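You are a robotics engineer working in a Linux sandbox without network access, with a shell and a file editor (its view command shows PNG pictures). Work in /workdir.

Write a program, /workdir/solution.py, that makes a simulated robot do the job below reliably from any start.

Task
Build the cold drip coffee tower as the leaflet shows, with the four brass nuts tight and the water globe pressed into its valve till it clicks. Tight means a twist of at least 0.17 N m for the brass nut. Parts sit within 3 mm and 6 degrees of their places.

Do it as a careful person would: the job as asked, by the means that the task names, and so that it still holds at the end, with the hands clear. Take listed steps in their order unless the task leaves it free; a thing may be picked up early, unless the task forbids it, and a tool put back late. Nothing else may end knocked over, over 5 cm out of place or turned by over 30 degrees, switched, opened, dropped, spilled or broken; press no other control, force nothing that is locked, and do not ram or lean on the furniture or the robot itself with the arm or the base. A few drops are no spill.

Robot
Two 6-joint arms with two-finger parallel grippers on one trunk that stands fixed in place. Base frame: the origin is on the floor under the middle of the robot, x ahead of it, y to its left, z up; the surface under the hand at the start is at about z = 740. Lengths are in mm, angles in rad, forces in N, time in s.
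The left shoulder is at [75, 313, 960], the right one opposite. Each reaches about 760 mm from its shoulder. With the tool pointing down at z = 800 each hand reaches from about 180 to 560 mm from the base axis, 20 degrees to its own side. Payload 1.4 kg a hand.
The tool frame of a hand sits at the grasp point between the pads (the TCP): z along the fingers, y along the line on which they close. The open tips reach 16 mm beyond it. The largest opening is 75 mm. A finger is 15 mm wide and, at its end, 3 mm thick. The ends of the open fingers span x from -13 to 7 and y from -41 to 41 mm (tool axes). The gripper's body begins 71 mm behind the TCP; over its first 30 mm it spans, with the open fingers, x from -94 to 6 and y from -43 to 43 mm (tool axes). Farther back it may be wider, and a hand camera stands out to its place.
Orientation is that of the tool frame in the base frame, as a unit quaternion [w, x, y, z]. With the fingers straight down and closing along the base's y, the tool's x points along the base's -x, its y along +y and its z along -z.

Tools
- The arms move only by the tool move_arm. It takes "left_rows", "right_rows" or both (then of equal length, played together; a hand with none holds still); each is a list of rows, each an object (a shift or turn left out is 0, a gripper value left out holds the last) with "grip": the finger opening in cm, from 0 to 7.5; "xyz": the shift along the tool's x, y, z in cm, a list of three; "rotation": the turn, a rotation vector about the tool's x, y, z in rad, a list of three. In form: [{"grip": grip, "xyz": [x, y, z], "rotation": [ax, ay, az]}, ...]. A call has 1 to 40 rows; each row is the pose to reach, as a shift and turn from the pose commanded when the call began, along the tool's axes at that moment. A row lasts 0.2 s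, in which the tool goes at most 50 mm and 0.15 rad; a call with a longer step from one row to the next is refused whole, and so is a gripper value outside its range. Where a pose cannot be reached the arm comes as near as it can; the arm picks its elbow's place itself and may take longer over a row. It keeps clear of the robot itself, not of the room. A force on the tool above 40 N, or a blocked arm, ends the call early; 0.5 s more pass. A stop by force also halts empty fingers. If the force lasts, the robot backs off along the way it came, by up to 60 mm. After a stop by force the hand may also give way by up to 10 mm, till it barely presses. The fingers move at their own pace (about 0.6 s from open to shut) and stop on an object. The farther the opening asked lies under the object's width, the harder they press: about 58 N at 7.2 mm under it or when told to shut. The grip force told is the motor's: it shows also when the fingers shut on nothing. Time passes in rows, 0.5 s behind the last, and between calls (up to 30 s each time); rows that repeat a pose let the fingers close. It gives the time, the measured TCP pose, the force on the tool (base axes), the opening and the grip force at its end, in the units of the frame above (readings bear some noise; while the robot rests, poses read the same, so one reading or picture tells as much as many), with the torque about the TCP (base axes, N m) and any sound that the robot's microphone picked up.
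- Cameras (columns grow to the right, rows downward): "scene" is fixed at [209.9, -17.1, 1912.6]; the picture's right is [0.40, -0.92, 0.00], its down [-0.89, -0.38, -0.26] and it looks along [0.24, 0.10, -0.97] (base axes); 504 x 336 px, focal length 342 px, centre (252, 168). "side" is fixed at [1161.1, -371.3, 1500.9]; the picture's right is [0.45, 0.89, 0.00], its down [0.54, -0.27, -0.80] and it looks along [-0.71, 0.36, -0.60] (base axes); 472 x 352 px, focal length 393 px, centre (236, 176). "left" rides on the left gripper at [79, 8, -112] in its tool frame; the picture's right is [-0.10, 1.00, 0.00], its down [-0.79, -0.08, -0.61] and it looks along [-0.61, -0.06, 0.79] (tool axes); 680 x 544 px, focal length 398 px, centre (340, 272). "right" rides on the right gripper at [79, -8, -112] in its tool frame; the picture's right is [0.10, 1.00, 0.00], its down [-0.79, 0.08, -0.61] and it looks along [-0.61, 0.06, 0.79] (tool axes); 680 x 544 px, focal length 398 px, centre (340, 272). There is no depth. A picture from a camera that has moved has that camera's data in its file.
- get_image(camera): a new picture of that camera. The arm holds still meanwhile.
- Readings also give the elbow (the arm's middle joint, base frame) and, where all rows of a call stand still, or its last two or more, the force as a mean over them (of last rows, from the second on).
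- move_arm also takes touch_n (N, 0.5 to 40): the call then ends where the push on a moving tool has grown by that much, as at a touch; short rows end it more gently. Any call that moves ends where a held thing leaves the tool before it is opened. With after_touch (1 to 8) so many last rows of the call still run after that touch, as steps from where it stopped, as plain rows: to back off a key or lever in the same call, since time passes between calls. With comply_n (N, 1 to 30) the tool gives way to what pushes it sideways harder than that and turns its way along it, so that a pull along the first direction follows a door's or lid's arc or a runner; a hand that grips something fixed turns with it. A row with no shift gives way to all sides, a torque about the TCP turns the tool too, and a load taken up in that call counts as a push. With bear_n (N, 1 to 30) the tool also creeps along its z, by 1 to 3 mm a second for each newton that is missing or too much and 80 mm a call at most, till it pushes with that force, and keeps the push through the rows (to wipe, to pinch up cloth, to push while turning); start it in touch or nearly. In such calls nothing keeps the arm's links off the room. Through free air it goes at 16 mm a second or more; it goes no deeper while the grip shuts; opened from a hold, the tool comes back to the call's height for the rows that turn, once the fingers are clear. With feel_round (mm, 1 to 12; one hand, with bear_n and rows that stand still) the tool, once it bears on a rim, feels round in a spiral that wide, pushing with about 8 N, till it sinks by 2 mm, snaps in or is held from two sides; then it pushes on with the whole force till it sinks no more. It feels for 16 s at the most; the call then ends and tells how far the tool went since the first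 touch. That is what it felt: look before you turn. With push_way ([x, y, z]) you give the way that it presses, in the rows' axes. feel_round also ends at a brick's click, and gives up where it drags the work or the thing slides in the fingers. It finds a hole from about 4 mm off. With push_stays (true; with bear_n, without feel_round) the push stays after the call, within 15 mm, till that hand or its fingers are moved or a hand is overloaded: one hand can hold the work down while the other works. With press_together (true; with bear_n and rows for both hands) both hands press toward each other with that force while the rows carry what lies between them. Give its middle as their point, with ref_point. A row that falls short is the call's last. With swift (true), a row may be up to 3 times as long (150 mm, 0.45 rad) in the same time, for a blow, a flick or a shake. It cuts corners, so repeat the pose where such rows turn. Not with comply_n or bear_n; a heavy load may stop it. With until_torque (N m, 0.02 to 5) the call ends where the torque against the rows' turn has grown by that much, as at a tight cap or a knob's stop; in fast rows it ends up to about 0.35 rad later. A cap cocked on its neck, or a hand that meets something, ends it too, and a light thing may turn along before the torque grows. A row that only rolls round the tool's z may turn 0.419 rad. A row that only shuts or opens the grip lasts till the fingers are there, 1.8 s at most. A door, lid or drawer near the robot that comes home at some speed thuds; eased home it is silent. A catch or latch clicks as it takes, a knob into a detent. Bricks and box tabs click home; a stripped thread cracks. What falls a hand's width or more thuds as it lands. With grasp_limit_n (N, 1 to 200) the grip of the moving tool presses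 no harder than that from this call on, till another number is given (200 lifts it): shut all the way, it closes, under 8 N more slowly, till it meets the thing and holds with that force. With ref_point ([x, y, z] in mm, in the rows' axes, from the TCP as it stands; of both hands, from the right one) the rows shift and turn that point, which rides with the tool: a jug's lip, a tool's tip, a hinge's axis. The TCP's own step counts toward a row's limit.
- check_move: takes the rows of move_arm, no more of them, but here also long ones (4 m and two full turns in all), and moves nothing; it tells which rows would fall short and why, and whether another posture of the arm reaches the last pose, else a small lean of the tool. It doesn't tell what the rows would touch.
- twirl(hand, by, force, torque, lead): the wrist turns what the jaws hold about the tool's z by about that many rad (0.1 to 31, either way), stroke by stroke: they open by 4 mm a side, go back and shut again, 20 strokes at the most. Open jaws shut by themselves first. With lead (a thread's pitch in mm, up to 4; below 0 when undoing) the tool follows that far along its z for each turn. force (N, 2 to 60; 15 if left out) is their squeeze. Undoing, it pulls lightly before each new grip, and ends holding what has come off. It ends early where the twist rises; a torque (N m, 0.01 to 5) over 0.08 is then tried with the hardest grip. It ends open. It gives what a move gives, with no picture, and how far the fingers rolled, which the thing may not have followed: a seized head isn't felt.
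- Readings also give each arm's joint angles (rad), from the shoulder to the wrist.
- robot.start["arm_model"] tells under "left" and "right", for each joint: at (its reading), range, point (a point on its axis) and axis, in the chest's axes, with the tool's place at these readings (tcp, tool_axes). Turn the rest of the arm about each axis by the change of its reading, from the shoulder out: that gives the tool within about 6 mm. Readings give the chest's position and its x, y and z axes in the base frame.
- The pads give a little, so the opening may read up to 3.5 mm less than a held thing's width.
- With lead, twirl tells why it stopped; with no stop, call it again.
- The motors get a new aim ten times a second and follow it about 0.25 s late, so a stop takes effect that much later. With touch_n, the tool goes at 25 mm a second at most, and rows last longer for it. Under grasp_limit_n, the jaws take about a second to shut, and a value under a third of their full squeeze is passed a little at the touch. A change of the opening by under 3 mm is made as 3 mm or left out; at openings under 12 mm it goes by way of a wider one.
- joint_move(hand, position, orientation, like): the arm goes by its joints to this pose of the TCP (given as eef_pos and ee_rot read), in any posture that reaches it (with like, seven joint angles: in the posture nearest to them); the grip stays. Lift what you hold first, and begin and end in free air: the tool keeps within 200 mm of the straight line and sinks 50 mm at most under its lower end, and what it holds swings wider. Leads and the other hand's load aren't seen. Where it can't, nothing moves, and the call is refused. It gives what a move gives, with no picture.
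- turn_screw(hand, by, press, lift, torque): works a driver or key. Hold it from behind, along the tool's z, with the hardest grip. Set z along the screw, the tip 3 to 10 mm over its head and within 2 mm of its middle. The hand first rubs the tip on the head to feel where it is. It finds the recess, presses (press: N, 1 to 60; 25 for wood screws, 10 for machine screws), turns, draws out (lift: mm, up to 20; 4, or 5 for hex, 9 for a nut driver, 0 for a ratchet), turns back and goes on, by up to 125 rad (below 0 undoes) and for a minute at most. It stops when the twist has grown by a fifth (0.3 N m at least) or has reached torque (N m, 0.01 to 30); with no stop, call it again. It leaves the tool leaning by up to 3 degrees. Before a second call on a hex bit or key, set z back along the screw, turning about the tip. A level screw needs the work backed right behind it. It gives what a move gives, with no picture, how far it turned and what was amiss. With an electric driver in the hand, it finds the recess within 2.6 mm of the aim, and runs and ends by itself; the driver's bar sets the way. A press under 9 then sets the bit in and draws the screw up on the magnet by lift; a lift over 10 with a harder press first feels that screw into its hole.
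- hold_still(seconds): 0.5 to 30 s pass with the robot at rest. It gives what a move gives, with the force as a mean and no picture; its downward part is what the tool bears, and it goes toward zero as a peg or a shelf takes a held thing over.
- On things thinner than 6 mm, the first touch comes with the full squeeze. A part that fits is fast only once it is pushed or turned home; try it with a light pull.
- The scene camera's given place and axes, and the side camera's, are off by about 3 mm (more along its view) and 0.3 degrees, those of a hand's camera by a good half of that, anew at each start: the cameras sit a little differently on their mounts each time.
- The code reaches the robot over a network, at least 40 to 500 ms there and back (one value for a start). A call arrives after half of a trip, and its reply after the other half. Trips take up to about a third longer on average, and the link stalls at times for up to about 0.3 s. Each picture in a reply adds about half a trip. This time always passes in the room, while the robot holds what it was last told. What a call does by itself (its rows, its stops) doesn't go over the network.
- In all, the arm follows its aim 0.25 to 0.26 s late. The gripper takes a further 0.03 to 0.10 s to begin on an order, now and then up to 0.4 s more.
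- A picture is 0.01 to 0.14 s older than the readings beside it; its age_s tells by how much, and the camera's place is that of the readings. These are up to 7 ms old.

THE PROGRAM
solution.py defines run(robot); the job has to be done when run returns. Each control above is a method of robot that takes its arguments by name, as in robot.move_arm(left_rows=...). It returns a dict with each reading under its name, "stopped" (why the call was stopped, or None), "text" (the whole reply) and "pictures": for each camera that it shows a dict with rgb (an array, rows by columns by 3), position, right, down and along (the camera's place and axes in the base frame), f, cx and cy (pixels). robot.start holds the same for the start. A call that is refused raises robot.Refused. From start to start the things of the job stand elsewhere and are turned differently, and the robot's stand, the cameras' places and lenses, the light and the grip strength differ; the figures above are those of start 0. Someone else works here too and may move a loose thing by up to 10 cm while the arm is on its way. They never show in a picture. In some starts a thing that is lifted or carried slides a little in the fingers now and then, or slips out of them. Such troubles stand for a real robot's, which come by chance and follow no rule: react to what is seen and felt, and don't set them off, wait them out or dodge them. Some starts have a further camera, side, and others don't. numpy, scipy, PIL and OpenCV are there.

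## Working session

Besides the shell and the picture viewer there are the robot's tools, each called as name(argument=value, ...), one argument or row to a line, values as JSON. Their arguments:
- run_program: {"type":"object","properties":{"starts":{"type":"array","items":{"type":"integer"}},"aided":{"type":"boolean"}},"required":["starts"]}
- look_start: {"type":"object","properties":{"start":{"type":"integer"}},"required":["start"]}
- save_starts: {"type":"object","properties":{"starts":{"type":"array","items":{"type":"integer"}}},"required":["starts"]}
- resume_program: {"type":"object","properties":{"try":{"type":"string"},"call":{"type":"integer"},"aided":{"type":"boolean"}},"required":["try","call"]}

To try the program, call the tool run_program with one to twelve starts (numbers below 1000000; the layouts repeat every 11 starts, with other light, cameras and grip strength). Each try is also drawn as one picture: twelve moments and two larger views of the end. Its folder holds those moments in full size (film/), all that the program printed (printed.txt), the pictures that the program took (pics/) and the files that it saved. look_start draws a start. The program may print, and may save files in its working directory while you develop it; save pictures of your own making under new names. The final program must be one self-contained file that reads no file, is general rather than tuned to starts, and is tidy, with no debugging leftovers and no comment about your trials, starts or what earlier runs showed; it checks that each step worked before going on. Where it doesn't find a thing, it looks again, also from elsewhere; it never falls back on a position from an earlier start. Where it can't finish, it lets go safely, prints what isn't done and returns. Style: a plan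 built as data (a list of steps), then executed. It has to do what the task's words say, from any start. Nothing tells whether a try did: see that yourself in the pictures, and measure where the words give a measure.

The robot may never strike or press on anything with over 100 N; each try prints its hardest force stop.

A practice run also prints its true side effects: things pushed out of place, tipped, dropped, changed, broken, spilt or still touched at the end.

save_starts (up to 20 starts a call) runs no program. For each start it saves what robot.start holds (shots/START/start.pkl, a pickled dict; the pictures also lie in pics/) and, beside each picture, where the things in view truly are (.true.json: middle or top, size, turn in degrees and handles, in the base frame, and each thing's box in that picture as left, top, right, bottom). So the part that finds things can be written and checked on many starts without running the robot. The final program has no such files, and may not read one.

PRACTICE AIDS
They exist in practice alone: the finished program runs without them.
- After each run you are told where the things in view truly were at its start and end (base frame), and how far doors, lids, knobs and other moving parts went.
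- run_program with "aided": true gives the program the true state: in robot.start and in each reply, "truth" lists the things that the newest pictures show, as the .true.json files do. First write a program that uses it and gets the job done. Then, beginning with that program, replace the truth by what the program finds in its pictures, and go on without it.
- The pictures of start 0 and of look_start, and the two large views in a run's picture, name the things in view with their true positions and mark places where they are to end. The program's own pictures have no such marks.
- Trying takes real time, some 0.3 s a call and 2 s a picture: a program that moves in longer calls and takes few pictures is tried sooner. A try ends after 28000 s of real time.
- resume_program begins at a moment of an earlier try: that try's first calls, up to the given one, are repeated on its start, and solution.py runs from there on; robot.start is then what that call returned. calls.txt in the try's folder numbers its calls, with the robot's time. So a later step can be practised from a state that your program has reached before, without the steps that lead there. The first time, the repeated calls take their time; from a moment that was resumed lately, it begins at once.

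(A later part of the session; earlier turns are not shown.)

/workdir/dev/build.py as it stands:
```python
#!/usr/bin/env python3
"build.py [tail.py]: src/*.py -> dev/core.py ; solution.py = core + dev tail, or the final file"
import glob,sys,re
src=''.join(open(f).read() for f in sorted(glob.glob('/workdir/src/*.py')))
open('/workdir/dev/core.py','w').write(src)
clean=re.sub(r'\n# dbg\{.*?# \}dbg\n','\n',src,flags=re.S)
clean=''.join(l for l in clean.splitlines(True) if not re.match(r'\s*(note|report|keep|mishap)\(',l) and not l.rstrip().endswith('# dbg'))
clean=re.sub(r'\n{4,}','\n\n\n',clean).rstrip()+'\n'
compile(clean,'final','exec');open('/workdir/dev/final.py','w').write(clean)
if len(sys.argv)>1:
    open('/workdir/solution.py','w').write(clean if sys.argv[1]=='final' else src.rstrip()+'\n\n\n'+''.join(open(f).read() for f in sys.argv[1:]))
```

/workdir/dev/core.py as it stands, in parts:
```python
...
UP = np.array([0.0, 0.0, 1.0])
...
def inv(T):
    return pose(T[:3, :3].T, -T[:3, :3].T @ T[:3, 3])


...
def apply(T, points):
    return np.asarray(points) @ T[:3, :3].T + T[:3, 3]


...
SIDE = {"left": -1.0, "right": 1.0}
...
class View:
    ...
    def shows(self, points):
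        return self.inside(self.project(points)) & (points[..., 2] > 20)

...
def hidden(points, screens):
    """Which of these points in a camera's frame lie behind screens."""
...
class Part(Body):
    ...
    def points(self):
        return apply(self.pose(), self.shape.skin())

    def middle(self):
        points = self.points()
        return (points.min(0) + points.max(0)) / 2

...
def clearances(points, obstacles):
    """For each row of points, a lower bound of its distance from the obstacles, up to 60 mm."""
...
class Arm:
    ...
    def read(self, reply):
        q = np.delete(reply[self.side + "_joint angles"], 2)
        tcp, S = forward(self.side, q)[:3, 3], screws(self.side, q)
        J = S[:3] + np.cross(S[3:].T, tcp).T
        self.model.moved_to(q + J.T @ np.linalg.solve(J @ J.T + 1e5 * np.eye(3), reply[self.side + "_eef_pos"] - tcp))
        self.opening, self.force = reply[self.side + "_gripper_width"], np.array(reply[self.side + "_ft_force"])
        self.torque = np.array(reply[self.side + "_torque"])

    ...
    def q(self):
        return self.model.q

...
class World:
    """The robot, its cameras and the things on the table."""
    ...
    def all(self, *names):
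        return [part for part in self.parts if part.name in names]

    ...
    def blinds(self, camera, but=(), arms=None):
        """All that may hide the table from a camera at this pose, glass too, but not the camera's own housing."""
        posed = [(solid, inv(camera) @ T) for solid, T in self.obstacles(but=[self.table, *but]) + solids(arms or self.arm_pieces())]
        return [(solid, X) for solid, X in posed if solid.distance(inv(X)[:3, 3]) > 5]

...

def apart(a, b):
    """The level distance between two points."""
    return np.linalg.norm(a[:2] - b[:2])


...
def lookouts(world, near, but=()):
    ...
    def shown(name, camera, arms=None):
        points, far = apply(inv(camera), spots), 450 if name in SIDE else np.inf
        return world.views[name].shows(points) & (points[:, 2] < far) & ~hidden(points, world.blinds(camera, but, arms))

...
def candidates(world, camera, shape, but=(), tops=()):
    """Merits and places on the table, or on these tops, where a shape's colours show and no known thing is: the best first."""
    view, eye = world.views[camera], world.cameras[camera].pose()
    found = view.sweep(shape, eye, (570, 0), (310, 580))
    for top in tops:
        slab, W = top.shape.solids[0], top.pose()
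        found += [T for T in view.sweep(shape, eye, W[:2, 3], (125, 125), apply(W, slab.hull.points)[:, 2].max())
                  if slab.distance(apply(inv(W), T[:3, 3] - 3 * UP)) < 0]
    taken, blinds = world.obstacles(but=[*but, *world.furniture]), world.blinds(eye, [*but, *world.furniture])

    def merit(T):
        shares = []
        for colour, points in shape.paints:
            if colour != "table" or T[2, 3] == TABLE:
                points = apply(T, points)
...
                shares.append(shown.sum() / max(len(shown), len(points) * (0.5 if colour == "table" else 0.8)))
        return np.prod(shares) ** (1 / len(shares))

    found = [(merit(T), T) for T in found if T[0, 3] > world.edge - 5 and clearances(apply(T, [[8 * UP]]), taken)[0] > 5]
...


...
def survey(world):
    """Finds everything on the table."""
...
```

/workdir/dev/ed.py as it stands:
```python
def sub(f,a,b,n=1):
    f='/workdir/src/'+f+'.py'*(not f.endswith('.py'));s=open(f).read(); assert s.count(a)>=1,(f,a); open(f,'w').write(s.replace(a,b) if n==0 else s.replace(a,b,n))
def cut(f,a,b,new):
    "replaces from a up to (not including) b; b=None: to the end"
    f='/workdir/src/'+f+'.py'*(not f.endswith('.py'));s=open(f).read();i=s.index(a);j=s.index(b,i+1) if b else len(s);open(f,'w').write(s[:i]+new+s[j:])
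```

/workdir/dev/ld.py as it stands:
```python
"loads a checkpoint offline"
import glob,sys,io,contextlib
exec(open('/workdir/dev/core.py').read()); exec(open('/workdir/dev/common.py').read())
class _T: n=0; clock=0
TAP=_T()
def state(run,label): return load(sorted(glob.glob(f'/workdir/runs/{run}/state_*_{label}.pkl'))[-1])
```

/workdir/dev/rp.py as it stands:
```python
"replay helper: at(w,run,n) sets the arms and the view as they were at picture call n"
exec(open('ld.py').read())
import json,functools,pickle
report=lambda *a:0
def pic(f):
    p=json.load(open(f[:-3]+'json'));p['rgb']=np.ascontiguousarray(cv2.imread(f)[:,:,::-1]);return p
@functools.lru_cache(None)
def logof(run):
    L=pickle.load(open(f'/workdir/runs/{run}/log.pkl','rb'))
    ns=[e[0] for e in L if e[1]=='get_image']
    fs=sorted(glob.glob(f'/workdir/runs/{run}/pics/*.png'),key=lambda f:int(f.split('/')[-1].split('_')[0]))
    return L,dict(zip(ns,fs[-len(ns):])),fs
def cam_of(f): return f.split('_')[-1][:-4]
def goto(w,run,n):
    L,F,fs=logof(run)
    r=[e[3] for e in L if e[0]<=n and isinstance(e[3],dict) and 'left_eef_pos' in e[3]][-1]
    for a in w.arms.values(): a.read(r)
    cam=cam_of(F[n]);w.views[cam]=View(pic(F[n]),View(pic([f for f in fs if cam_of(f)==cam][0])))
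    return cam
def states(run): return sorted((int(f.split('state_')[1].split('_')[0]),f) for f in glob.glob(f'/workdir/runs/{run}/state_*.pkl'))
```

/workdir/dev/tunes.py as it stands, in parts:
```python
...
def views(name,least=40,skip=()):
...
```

View /workdir/v/a.png

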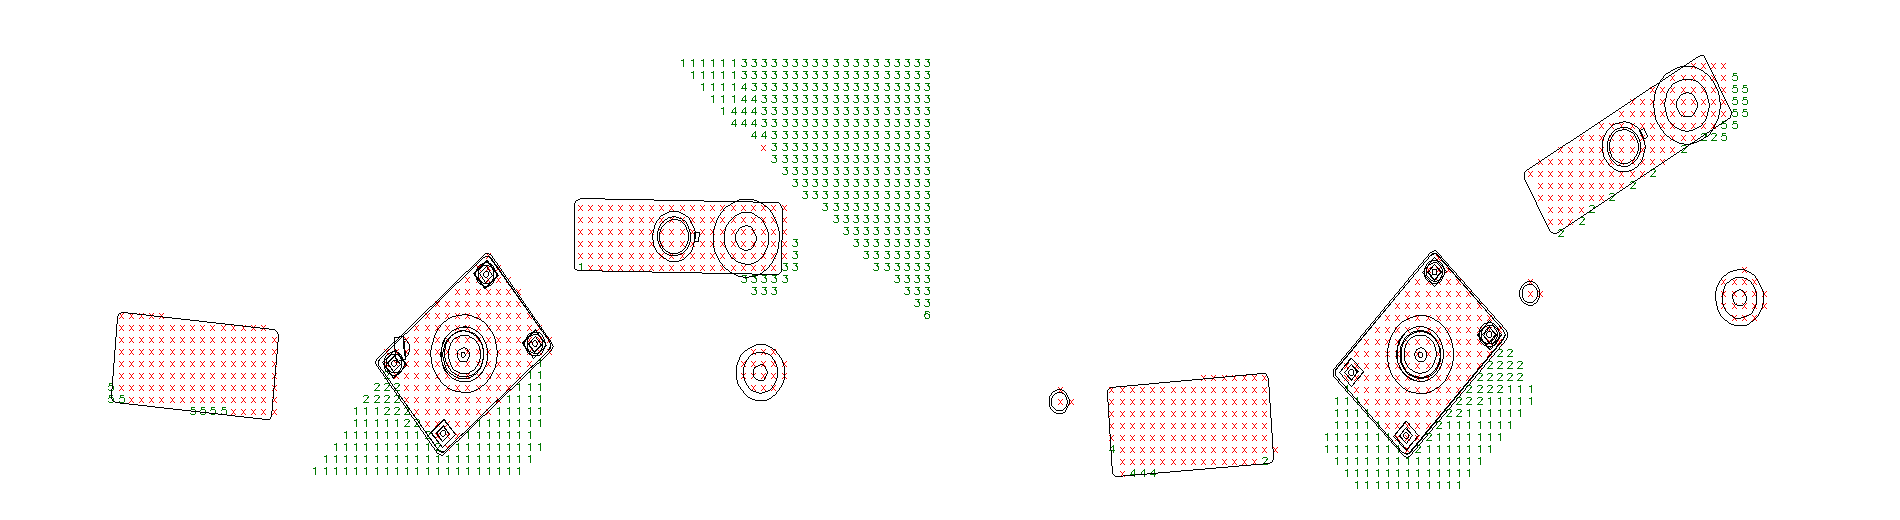

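```bash
cd /workdir/dev; export OMP_NUM_THREADS=1; pkill -f t20.py; cat > e10.py <<'E'
from ed import *
f='h_find'
sub(f,'''        points, far = apply(inv(camera), spots), 450 if name in SIDE else np.inf
        return world.views[name].shows(points) & (points[:, 2] < far) & ~hidden(points, world.blinds(camera, but, arms))''','''        points = apply(inv(camera), spots)
        return world.views[name].shows(points) & (points[:, 2] < RANGE[name]) & ~hidden(points, world.blinds(camera, but, arms))''')
sub(f,'''    found = [(merit(T), T) for T in found if T[0, 3] > world.edge - 5 and clearances(apply(T, [[8 * UP]]), taken)[0] > 5]''','''    found = [T for T in found if T[0, 3] > world.edge - 5 and (inv(eye) @ T)[2, 3] < RANGE[camera] + 50]
    found = [(merit(T), T) for T in found if clearances(apply(T, [[8 * UP]]), taken)[0] > 5]''')
sub(f,'''

def apart(a, b):''','''RANGE = {"scene": np.inf, "side": np.inf, "left": 450, "right": 450}      # how far each camera is good for a search


def apart(a, b):''')
E
python3 e10.py; python3 build.py; cat > t36.py <<'E'
"survey on the parked pictures of runs, against where calibration had the things"
exec(open('rp.py').read())
note=lambda *a:0
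World.park=lambda w:0
face=lambda *a,**k:False
for d in sorted(glob.glob('/workdir/runs/03[5-9]_start*'))[int(sys.argv[1])::2]:
    run=d.split('/')[-1];ref,_=state(run,'survey');w,_=state(run,'survey');L,F,fs=logof(run)
    class R: start=dict(pictures={c:pic([f for f in fs if cam_of(f)==c][0]) for c in w.cameras},**[e[3] for e in L if e[0]<=min(F) and 'left_eef_pos' in e[3]][-1])
    w=World(R);w.cameras.pop('side',0);w.picture=lambda name:goto(w,run,min(F));t=time.time();out=[]
    try: survey(w)
    except Trouble as e: out.append(str(e))
    for p in w.parts:
        o=min(apart(p.middle(),q.middle()) for q in ref.all(p.name))
        if o>6: out.append(f'{p.name} {o:.0f}')
    print(run[-2:],f'{time.time()-t:.0f}s',out,end='; ',flush=True)
E
(python3 t36.py 0 > /tmp/a1.txt 2>&1 &); python3 t36.py 1; sleep 8; echo; cat /tmp/a1.txt
```

```text
60 4s []; 62 4s []; 64 4s []; 66 4s []; 68 4s []; 70 4s []; 72 4s []; 74 3s []; 76 4s []; 78 4s []; 80 4s []; 82 3s ['nut 86']; 
08 4s ['a nut is nowhere to be seen', 'shelf 52', 'nut 69']; 61 4s []; 63 3s []; 65 5s []; 67 4s []; 69 4s []; 71 4s []; 73 4s []; 75 4s []; 77 4s []; 79 4s []; 81 4s ['nut 64']; 
```

```bash
cd /workdir; ls; ls dev; wc -l src/*.py
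```

```text
dev
pics
runs
shots
solution.py
src
start0
v
__pycache__
an.py
build.py
cal.py
calls.py
col.py
common.py
core.py
drops.py
dry.py
dry2.py
dry_lib.py
e1.py
e10.py
e2.py
e3.py
e4.py
e5.py
e6.py
e7.py
e8.py
e9.py
ed.py
err.pkl
err2.pkl
fake.py
final.py
g.sh
geo.py
grid.py
ins.py
kin.py
kin0.py
lag.py
lag2.py
ld.py
lint.py
m.py
marg.py
mis.sh
moved.py
moved2.py
nuth.py
o.sh
path.py
r.sh
rec.py
replay.py
rp.py
s.py
sc.py
shf.py
slid.py
slid2.py
src_029
src_030
src_035
src_036
sw.py
t.py
t10.py
t11.py
t12.py
t13.py
t14.py
t15.py
t16.py
t17.py
t18.py
t2.py
t20.py
t21.py
t22.py
t23.py
t24.py
t25.py
t26.py
t27.py
t28.py
t29.py
t3.py
t30.py
t31.py
t32.py
t33.py
t34.py
t35.py
t36.py
t4.py
t5.py
t6.py
t7.py
t7b.py
t8.py
t9.py
tb.py
tint.py
top.py
tunes.py
v2.py
vis.py
x1.py
x10.py
x11.py
x12.py
x13.py
x2.py
x3.py
x4.py
x5.py
x6.py
x7.py
x8.py
x9.py
zoom.py
   159 src/a_geom.py
   129 src/b_shape.py
   209 src/c_parts.py
   238 src/d_view.py
   165 src/e_world.py
   270 src/f_arm.py
   144 src/g_room.py
   287 src/h_find.py
   408 src/i_hand.py
   136 src/j_base.py
   121 src/k_nuts.py
    68 src/z_plan.py
  2334 total
```

```bash
cd /workdir; export OMP_NUM_THREADS=1; python3 dev/build.py dev/common.py dev/x9.py; cd dev; (timeout 560 python3 dry2.py 5 0.05 48 51 > /tmp/dry_a.txt 2>&1 &) ; cat t36.py; cat ../src/h_find.py
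```

```text
"survey on the parked pictures of runs, against where calibration had the things"
exec(open('rp.py').read())
note=lambda *a:0
World.park=lambda w:0
face=lambda *a,**k:False
for d in sorted(glob.glob('/workdir/runs/03[5-9]_start*'))[int(sys.argv[1])::2]:
    run=d.split('/')[-1];ref,_=state(run,'survey');w,_=state(run,'survey');L,F,fs=logof(run)
    class R: start=dict(pictures={c:pic([f for f in fs if cam_of(f)==c][0]) for c in w.cameras},**[e[3] for e in L if e[0]<=min(F) and 'left_eef_pos' in e[3]][-1])
    w=World(R);w.cameras.pop('side',0);w.picture=lambda name:goto(w,run,min(F));t=time.time();out=[]
    try: survey(w)
    except Trouble as e: out.append(str(e))
    for p in w.parts:
        o=min(apart(p.middle(),q.middle()) for q in ref.all(p.name))
        if o>6: out.append(f'{p.name} {o:.0f}')
    print(run[-2:],f'{time.time()-t:.0f}s',out,end='; ',flush=True)


# ---------------------------------------------------------------------------- finding things

LOOSE = ["base", "pillar rack", "glass rack", "shelf", "shelf", "carafe", "lid", "filter", "nut", "nut", "nut", "nut"]
RACKS = {"pillar rack": [(name, (x, y, 19)) for name, y in (("dark pillar", -25), ("pale pillar", 25)) for x in SLOTS],
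         "glass rack": [("cup", (-85, 0, 40)), ("valve", (-5, 0, 40, np.pi / 2)), ("globe", (80, 0, 40))]}
RANGE = {"scene": np.inf, "side": np.inf, "left": 450, "right": 450}      # how far each camera is good for a search


def apart(a, b):
    """The level distance between two points."""
    return np.linalg.norm(a[:2] - b[:2])


def placed(support, seat):
    return support.pose() @ seat if support else seat


def sight_of(world, groups, point, radius=200):
    """A measure of how well a camera, given its name, its pose and the arms' pieces, sees each of these groups of parts around a point."""
    def measure(name, camera, arms):
        seen = [sum(np.sum(cdist([point], world.in_sight(name, part, camera, arms)) < radius) for part in group) for group in groups]
        return np.prod(np.add(seen, 1.0) ** (1 / len(seen))) / max(np.linalg.norm(camera[:3, 3] - point), 200)
    return measure


def face(world, arm, point, measure, avoid=(), anew=False):
    """Turns a hand's camera toward a point, from where the measure is highest. Returns whether there is any such place."""
    def worth(q):
        return measure(arm.side, arm.model.pose(q) @ arm.camera.T, world.other(arm).pieces() + arm.pieces(q))

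    obstacles, lens = world.obstacles(arm) + list(avoid), world.views[arm.side]
    radial = np.arctan2(*(point - shoulder(arm.side))[1::-1])
    rng, choices = np.random.default_rng(world.mishaps), []
    for k in range(1200):
        T = hand_pose((0, 0, 0), radial + rng.uniform(-0.9, 0.9), rng.uniform(0, 1.3))
        ray = unit(np.r_[(rng.uniform((140, 70), (540, 200)) - lens.centre) / lens.f, 1])
        T = shifted(T, point - apply(T @ arm.camera.T, ray * rng.uniform(220, 400)))
        q, room = arm.model.solve(T)
        if room > 0.15 and T[0, 3] > 200 and arm.length(q - arm.q) > 120 * anew and arm.clearance([q], obstacles)[0] > 52:
            choices.append((worth(q) / (1 + np.linalg.norm(q - arm.q) / 6), k, T))
            if len(choices) == 25:
                break
    stay = not anew and arm.clearance([arm.q], obstacles)[0] > 35
    if choices and not (stay and worth(arm.q) > 0.8 * max(choices)[0]):
        arm.travel(max(choices)[2])
    return bool(choices)


def nearest_arm(world, point):
    """The nearer arm of those that are free."""
    return min(world.arms.values(), key=lambda arm: (arm.held is not None, apart(point, shoulder(arm.side))))


def lookouts(world, near, but=()):
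    """Takes pictures of the table and yields each camera's name. The hands look around a place, first where nothing has been seen."""
    spots, but = box(np.arange(world.edge + 12, 720, 24), np.arange(-528, 529, 24), [TABLE + 8]), [*but, *world.furniture]
    gaps = cdist(spots, spots)
    hope = (clearances(spots[:, None], world.obstacles(but=but)) > 5) / (200 + cdist([near[:2]], spots[:, :2])[0]) ** 2

    def shown(name, camera, arms=None):
        points = apply(inv(camera), spots)
        return world.views[name].shows(points) & (points[:, 2] < RANGE[name]) & ~hidden(points, world.blinds(camera, but, arms))

    world.park()
    for name in sorted(set(world.cameras) - set(SIDE)):
        world.picture(name)
        hope *= 1 - 0.8 * shown(name, world.cameras[name].pose())
        yield name
    for _ in range(9):
        best = np.argmax(hope * ((gaps < 90) @ hope))
        arm = nearest_arm(world, spots[best])
        hope *= 1 - 0.5 * (gaps[best] < 50)
        if face(world, arm, spots[best], lambda *view: hope @ shown(*view), anew=True):
            world.look(arm.side)
            hope *= 1 - 0.9 * shown(arm.side, arm.camera.pose())
            yield arm.side


def candidates(world, camera, shape, but=(), tops=()):
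    """Merits and places on the table, or on these tops, where a shape's colours show and no known thing is: the best first."""
    view, eye = world.views[camera], world.cameras[camera].pose()
    found = view.sweep(shape, eye, (570, 0), (310, 580))
    for top in tops:
        slab, W = top.shape.solids[0], top.pose()
        found += [T for T in view.sweep(shape, eye, W[:2, 3], (125, 125), apply(W, slab.hull.points)[:, 2].max())
                  if slab.distance(apply(inv(W), T[:3, 3] - 3 * UP)) < 0]
    taken, blinds = world.obstacles(but=[*but, *world.furniture]), world.blinds(eye, [*but, *world.furniture])

    def merit(T):
        shares = []
        for colour, points in shape.paints:
            if colour != "table" or T[2, 3] == TABLE:
                points = apply(T, points)
                shown = view.likeness(colour, eye, points)[~hidden(apply(inv(eye), points), blinds)]
                shares.append(shown.sum() / max(len(shown), len(points) * (0.5 if colour == "table" else 0.8)))
        return np.prod(shares) ** (1 / len(shares))

    found = [T for T in found if T[0, 3] > world.edge - 5 and (inv(eye) @ T)[2, 3] < RANGE[camera] + 50]
    found = [(merit(T), T) for T in found if clearances(apply(T, [[8 * UP]]), taken)[0] > 5]
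    return sorted((place for place in found if place[0] > 0.6), key=lambda place: -place[0])


def strays(world, camera, part):
    """Places where a part may have fallen: there the table is covered, but not by anything that is known."""
    view, eye, cell = world.views[camera], world.cameras[camera].pose(), 3.0
    xs, ys = np.arange(world.edge + 9, 780, cell), np.arange(-560, 560, cell)
    points, size = apply(inv(eye), box(xs, ys, [TABLE])), np.ptp(part.shape.skin(), axis=0)
    known = ~view.shows(points) | hidden(points, world.blinds(eye, [part]))
    known = cv2.dilate(known.reshape(len(xs), len(ys)).astype(np.uint8), np.ones((7, 7)))
    covered = (cv2.blur(view.colour_map("table", eye, xs, ys, TABLE), (3, 3)) < 0.55) & (known == 0)
    count, labels = cv2.connectedComponents(cv2.dilate(covered.astype(np.uint8), np.ones((9, 9))))
    found = []
    for k in range(1, count):
        cells = np.argwhere(covered & (labels == k)).astype(np.float32) * cell
        (x, y), radius = cv2.minEnclosingCircle(cells)
        if len(cells) > 12 and 0.2 < radius / size.max() < 1.2:
            spot = np.array([xs[0] + x, ys[0] + y, TABLE])
            found.append(at(*(spot + (eye[:3, 3] - spot) * size.min() / 2 / (eye[2, 3] - TABLE))[:2], TABLE))
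    return found


def rests(part, T):
    """Guesses at how a part lies at a place: in one of its rests, or else leaning on something."""
    shape, guesses = part.shape, []
    angular = 0 < shape.period < 2 * np.pi or not part.kind.holds
    for lean in part.kind.rests:
        tipped = 0 < lean < np.pi
        for yaw in np.arange(0, 2 * np.pi, np.pi if angular else np.pi / 4) if tipped else [0]:
            guesses.append((-0.12 * (lean > 0), None, T @ at(0, 0, 0, yaw) @ shape.lying(lean), FALLEN if tipped else ON_TABLE))
    return guesses + [(-0.25, None, shifted(T, 8 * UP), LEANING) for _, _, T, _ in guesses[:2] if angular]


def perches(part, top, near):
    """Guesses at how a part lies on top of another, around a point."""
    slab = top.shape.solids[0]
    points = box(np.arange(-105, 106, 30), (-30, 0, 30), [slab.hull.points[:, 2].max()])
    points = apply(top.pose(), points[slab.distance(points - 5 * UP) < -4])
    return [guess for point in points if apart(point, near) < 50 for guess in rests(part, at(*point))]


def holes(world, part):
    """The empty seats in the racks into which a part may fall."""
    seats = [(rack, at(*spot)) for rack in world.all(*RACKS) for _, spot in RACKS[rack.name] if part.name in dict(RACKS[rack.name])]
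    return [(rack, T) for rack, T in seats if not any(other.carrier is rack and apart(other.T[:3, 3], T[:3, 3]) < 15 for other in world.parts)]


def places(world, part):
    """Goes looking for a missed part, and yields rival guesses for each place where it may be."""
    last, middle, stack = part.pose(), part.middle(), [other for other in world.parts if part in (other, other.root())]
    tops = [top for top in world.all("shelf", "base", *RACKS) if len(part.kind.rests) > 1]
    seats = [(part.carrier, part.T)] if part.carrier else [part.bound, *holes(world, part)]
    for off, carrier, T in sorted(((apart(placed(*seat)[:3, 3], middle), *seat) for seat in seats), key=lambda seat: seat[0]):
        if carrier and off < 70:
            yield [(0, carrier, T, ASKEW)]
    for count, camera in enumerate(lookouts(world, middle, stack)):
        found = candidates(world, camera, part.shape, stack, tops * (part.name == "nut"))[:6] if part.shape.paints else []
        if len(part.kind.rests) > 1:
            found += [(0.7, T) for T in strays(world, camera, part) if all(apart(T[:3, 3], other[:3, 3]) > 15 for _, other in found)]
        for _, T in sorted(found, key=lambda place: apart(place[1][:3, 3], middle) - 400 * place[0])[:3]:
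            turn = yaw_of(inv(last) @ T)
            yield rests(part, T @ at(0, 0, 0, wrap(turn, part.shape.period) - turn) if stack[1:] else T)
        if count == 0 and not part.carrier:
            yield [(0, None, last, ON_TABLE)] + rests(part, at(*middle[:2], TABLE, yaw_of(last)))
            yield from filter(None, (perches(part, top, middle) for top in tops))


def find_knob(valve, shots):
    """Turns the valve about its axis to where these views, with their cameras' poses, show its black knob."""
    poses = [valve.pose() @ at(0, 0, 0, turn) for turn in np.arange(48) * np.pi / 24]
    points = np.array([apply(T, KNOB) for T in poses])
    black = sum(view.likeness("black", eye, points).mean(1) for view, eye in shots)
    if black.max() > 0.3:
        valve.turn_about(poses[np.argmax(np.roll(black, 1) + black + np.roll(black, -1))])
        valve.loosen([0, 0, 0, 0, 0, 0.1], np.eye(4))


def confirm(world, part, guesses):
    """Looks at a place from two sides and takes the best of the guesses at how a part is there. Returns whether it holds."""
    part.put(*guesses[0][1:])
    arm, shots = nearest_arm(world, part.middle()), []
    for anew in (False, True):
        if face(world, arm, part.middle(), sight_of(world, [[part]], part.middle()), anew=anew):
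            world.look(arm.side)
            shots.append((world.views[arm.side], arm.camera.pose()))
            guesses = world.likeliest(arm.side, part, guesses, part.kind.least)[:8]
            part.put(*guesses[0][1:])
    note("confirm", part.name, part.middle(), np.degrees(lean_of(part.pose())), [round(float(g[0]), 2) for g in guesses[:4]])
    others = solids((other.shape, other.pose()) for other in world.parts if other.root() is not part.root() and not other.doubted)
    inside = clearances(np.array([[part.middle()]]), others)[0] < 0 or clearances(part.points()[None], others)[0] < -9
    part.doubted = inside or guesses[0][0] < 1.6 * part.kind.least
    if not part.doubted:
        if part.name == "valve":
            find_knob(part, shots)
        world.observe(arm.side, part)
    return not part.doubted


def refind(world, part):
    last = part.carrier, part.T, ASKEW if part.carrier else ON_TABLE
    for guesses in places(world, part):
        if confirm(world, part, guesses):
            part.fitted &= part.carrier is last[0]
            return
        part.put(*last)
    raise Trouble(f"the {part.name} is nowhere to be seen")


def glance(world):
    """Makes sure, from above, that the table is not bare where a loose thing should stand."""
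    world.picture("scene")
    for part in world.parts:
        if part.carrier is None and part.name not in RACKS and part.shape.paints and lean_of(part.pose()) < 0.2:
            points = apply(part.pose(), part.shape.paints[0][1])
            if world.views["scene"].likeness("table", world.cameras["scene"].pose(), points).mean() > 0.3:
                raise part.missed()


def take_stock(world):
    """Follows up the things that are missed, or that the scene camera shows to have been moved on the table."""
    for arm in world.arms.values():
        arm.back_off()
    world.park()
    world.picture("scene")
    for part in world.parts:
        if part.carrier is None and part.kind.holds and part.shape.paints:
            found = candidates(world, "scene", part.shape, [part])
            part.doubted |= 18 < min((apart(T[:3, 3], part.middle()) for _, T in found), default=0) < 130
    for part in world.parts:
        if part.doubted:
            refind(world, part)


def survey(world):
    """Finds everything on the table."""
    unknown = Solid(box((280, 1000), (-600, 600), (TABLE, TABLE + 175)))
    world.furniture[2:] = [unknown]
    missing = list((Counter(LOOSE) - Counter(part.name for part in world.parts)).elements())
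    for camera in lookouts(world, SITE):
        merits = {name: [merit for merit, _ in candidates(world, camera, KINDS[name].shape)[:1]] for name in set(missing)}
        for name in sorted(missing, key=lambda name: (name != "nut", merits[name]), reverse=True):
            guesses = [(2 * merit, None, T, ON_TABLE) for merit, T in candidates(world, camera, KINDS[name].shape)[:3]
                       if merit > 0.7 or name != "nut"]
            if guesses:
                part = world.add(name, *guesses[0][1:])
                if part.kind.landmark:
                    part.put(*world.likeliest(camera, part, guesses, 0)[0][1:])
                for rider, spot in RACKS.get(name, ()):
                    world.add(rider, part, at(*spot), IN_RACK)
                world.observe(camera, part)
                part.loosen(ON_TABLE * (0.7 if name in RACKS else 0.2))
                missing.remove(name)
        if not missing:
            break
    else:
        raise Trouble(f"a {missing[0]} is nowhere to be seen")
    behind = max(shelf.points()[:, 0].max() for shelf in world.all("shelf")) + 15
    leaflet = np.vstack([box((behind, 1100), (80, 600), (TABLE,)), box((behind + 90, 1100), (80, 600), (1050,))])
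    world.furniture[2:] = [Solid(leaflet)]


def calibrate(world):
    """Lets each hand learn its errors from a few views, and checks from close by what those have not shown well."""
    seen = []
    for side, names in (("left", ("base", "pillar rack", "shelf")), ("right", ("base", "glass rack", "lid"))):
        arm = world.arms[side]
        for name in names:
            mark = world.all(name)[0]
            face(world, arm, mark.middle(), sight_of(world, [[mark]], mark.middle()))
            small = [part for part in world.parts if not part.kind.landmark and len(world.in_sight(side, part)) > 30]
            seen += world.look(side, *small)
            mark.doubted |= mark not in seen
    for part in world.all("shelf", "carafe", "filter", "lid", "nut"):
        if seen.count(part) < (1 if part.name == "nut" else 2):
            confirm(world, part, [(0, None, part.pose(), ON_TABLE)])
    take_stock(world)


def last_check(world):
    """Takes the hands away and makes sure that the tower stands, up to its lid."""
    lid = world.all("lid")[0]
    world.park()
    world.picture("scene")
    if not (lid.fitted and (world.observe("scene", lid) or confirm(world, lid, [(0, lid.carrier, lid.T, SEATED)]))):
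        raise Trouble("the lid is no longer on the tower")
    world.park()
```

```bash
cd /workdir/dev; export OMP_NUM_THREADS=1; ls ../runs | tr '\n' ' '; cat > /tmp/t37.py <<'E'
exec(open('rp.py').read())
note=lambda *a:0
World.park=lambda w:0
face=lambda *a,**k:False
run=[d.split('/')[-1] for d in glob.glob('/workdir/runs/035_start1008')][0]
ref,_=state(run,'survey');w,_=state(run,'survey');L,F,fs=logof(run)
cal,_=state(run,'calibration')
class R: start=dict(pictures={c:pic([f for f in fs if cam_of(f)==c][0]) for c in w.cameras},**[e[3] for e in L if e[0]<=min(F) and 'left_eef_pos' in e[3]][-1])
w=World(R);w.cameras.pop('side',0);w.picture=lambda name:goto(w,run,min(F))
try: survey(w)
except Trouble as e: print(e)
for n in ('shelf','nut'):
    for lab,x in (('new',w),('old',ref),('cal',cal)):
        print(n,lab,[tuple(np.round(p.middle()[:2]).astype(int).tolist()) for p in x.all(n)])
E
python3 /tmp/t37.py; ls ../runs/035_start1008 | head -30
```

```text
002_start5 003_start0 004_start0 005_start0 006_start0 006_start3 006_start4 006_start6 007_start0 007_start6 007_start7 008_start0 008_start1 008_start10 008_start2 008_start3 008_start4 008_start5 008_start6 008_start7 008_start8 008_start9 009_start0 009_start4 010_start0 010_start4 011_start0 011_start4 011_start7 012_start0 012_start4 012_start7 013_start0 013_start4 013_start5 014_start0 015_start0 016_start0 017_start0 018_start0 019_start0 020_start0 021_start0 022_start0 023_start0 023_start1 023_start10 023_start11 023_start2 023_start3 023_start4 023_start5 023_start6 023_start7 023_start8 023_start9 024_start1 024_start2 024_start3 024_start5 024_start7 024_start8 025_start12 025_start13 025_start14 025_start15 025_start16 025_start17 025_start18 025_start19 025_start20 025_start21 025_start22 025_start23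 026_start24 026_start25 026_start26 026_start27 026_start28 026_start29 026_start30 026_start31 026_start32 026_start33 026_start34 026_start35 027_start0 027_start1 027_start2 027_start3 027_start4 027_start5 028_start36 028_start37 028_start38 028_start39 028_start40 028_start41 028_start42 028_start43 028_start44 028_start45 028_start46 028_start47 029_start48 029_start49 029_start50 029_start51 029_start52 029_start53 029_start54 029_start55 029_start56 029_start57 029_start58 029_start59 035_start1008 035_start60 035_start61 035_start62 035_start63 035_start64 035_start65 035_start66 035_start67 035_start68 035_start69 035_start70 036_start71 036_start72 036_start73 036_start74 036_start75 036_start76 036_start77 036_start78 036_start79 036_start80 036_start81 036_start82 a nut is nowhere to be seen
shelf new [(566, 375), (574, 268)]
shelf old [(567, 376), (578, 216)]
shelf cal [(567, 377), (578, 218)]
nut new [(347, 32), (351, -20), (363, 102)]
nut old [(349, 34), (352, -18), (448, -110), (476, -129)]
nut cal [(348, 37), (352, -15), (448, -110), (475, -127)]
calls.txt
film
film.png
log.pkl
out.txt
pics
printed.txt
shots.pkl
solution.py
state_1046_mishap.pkl
state_1102_mishap.pkl
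state_121_mishap.pkl
state_286_base.pkl
state_299_mishap.pkl
state_428_carafe.pkl
state_455_dark_pillar_1.pkl
state_482_dark_pillar_3.pkl
state_511_dark_pillar_2.pkl
state_538_dark_pillar_4.pkl
state_566_lower_shelf.pkl
state_578_mishap.pkl
state_5_survey.pkl
state_609_mishap.pkl
state_615_mishap.pkl
state_61_calibration.pkl
state_621_mishap.pkl
state_627_mishap.pkl
state_656_pale_pillar_1.pkl
state_682_pale_pillar_3.pkl
state_712_pale_pillar_2.pkl
```

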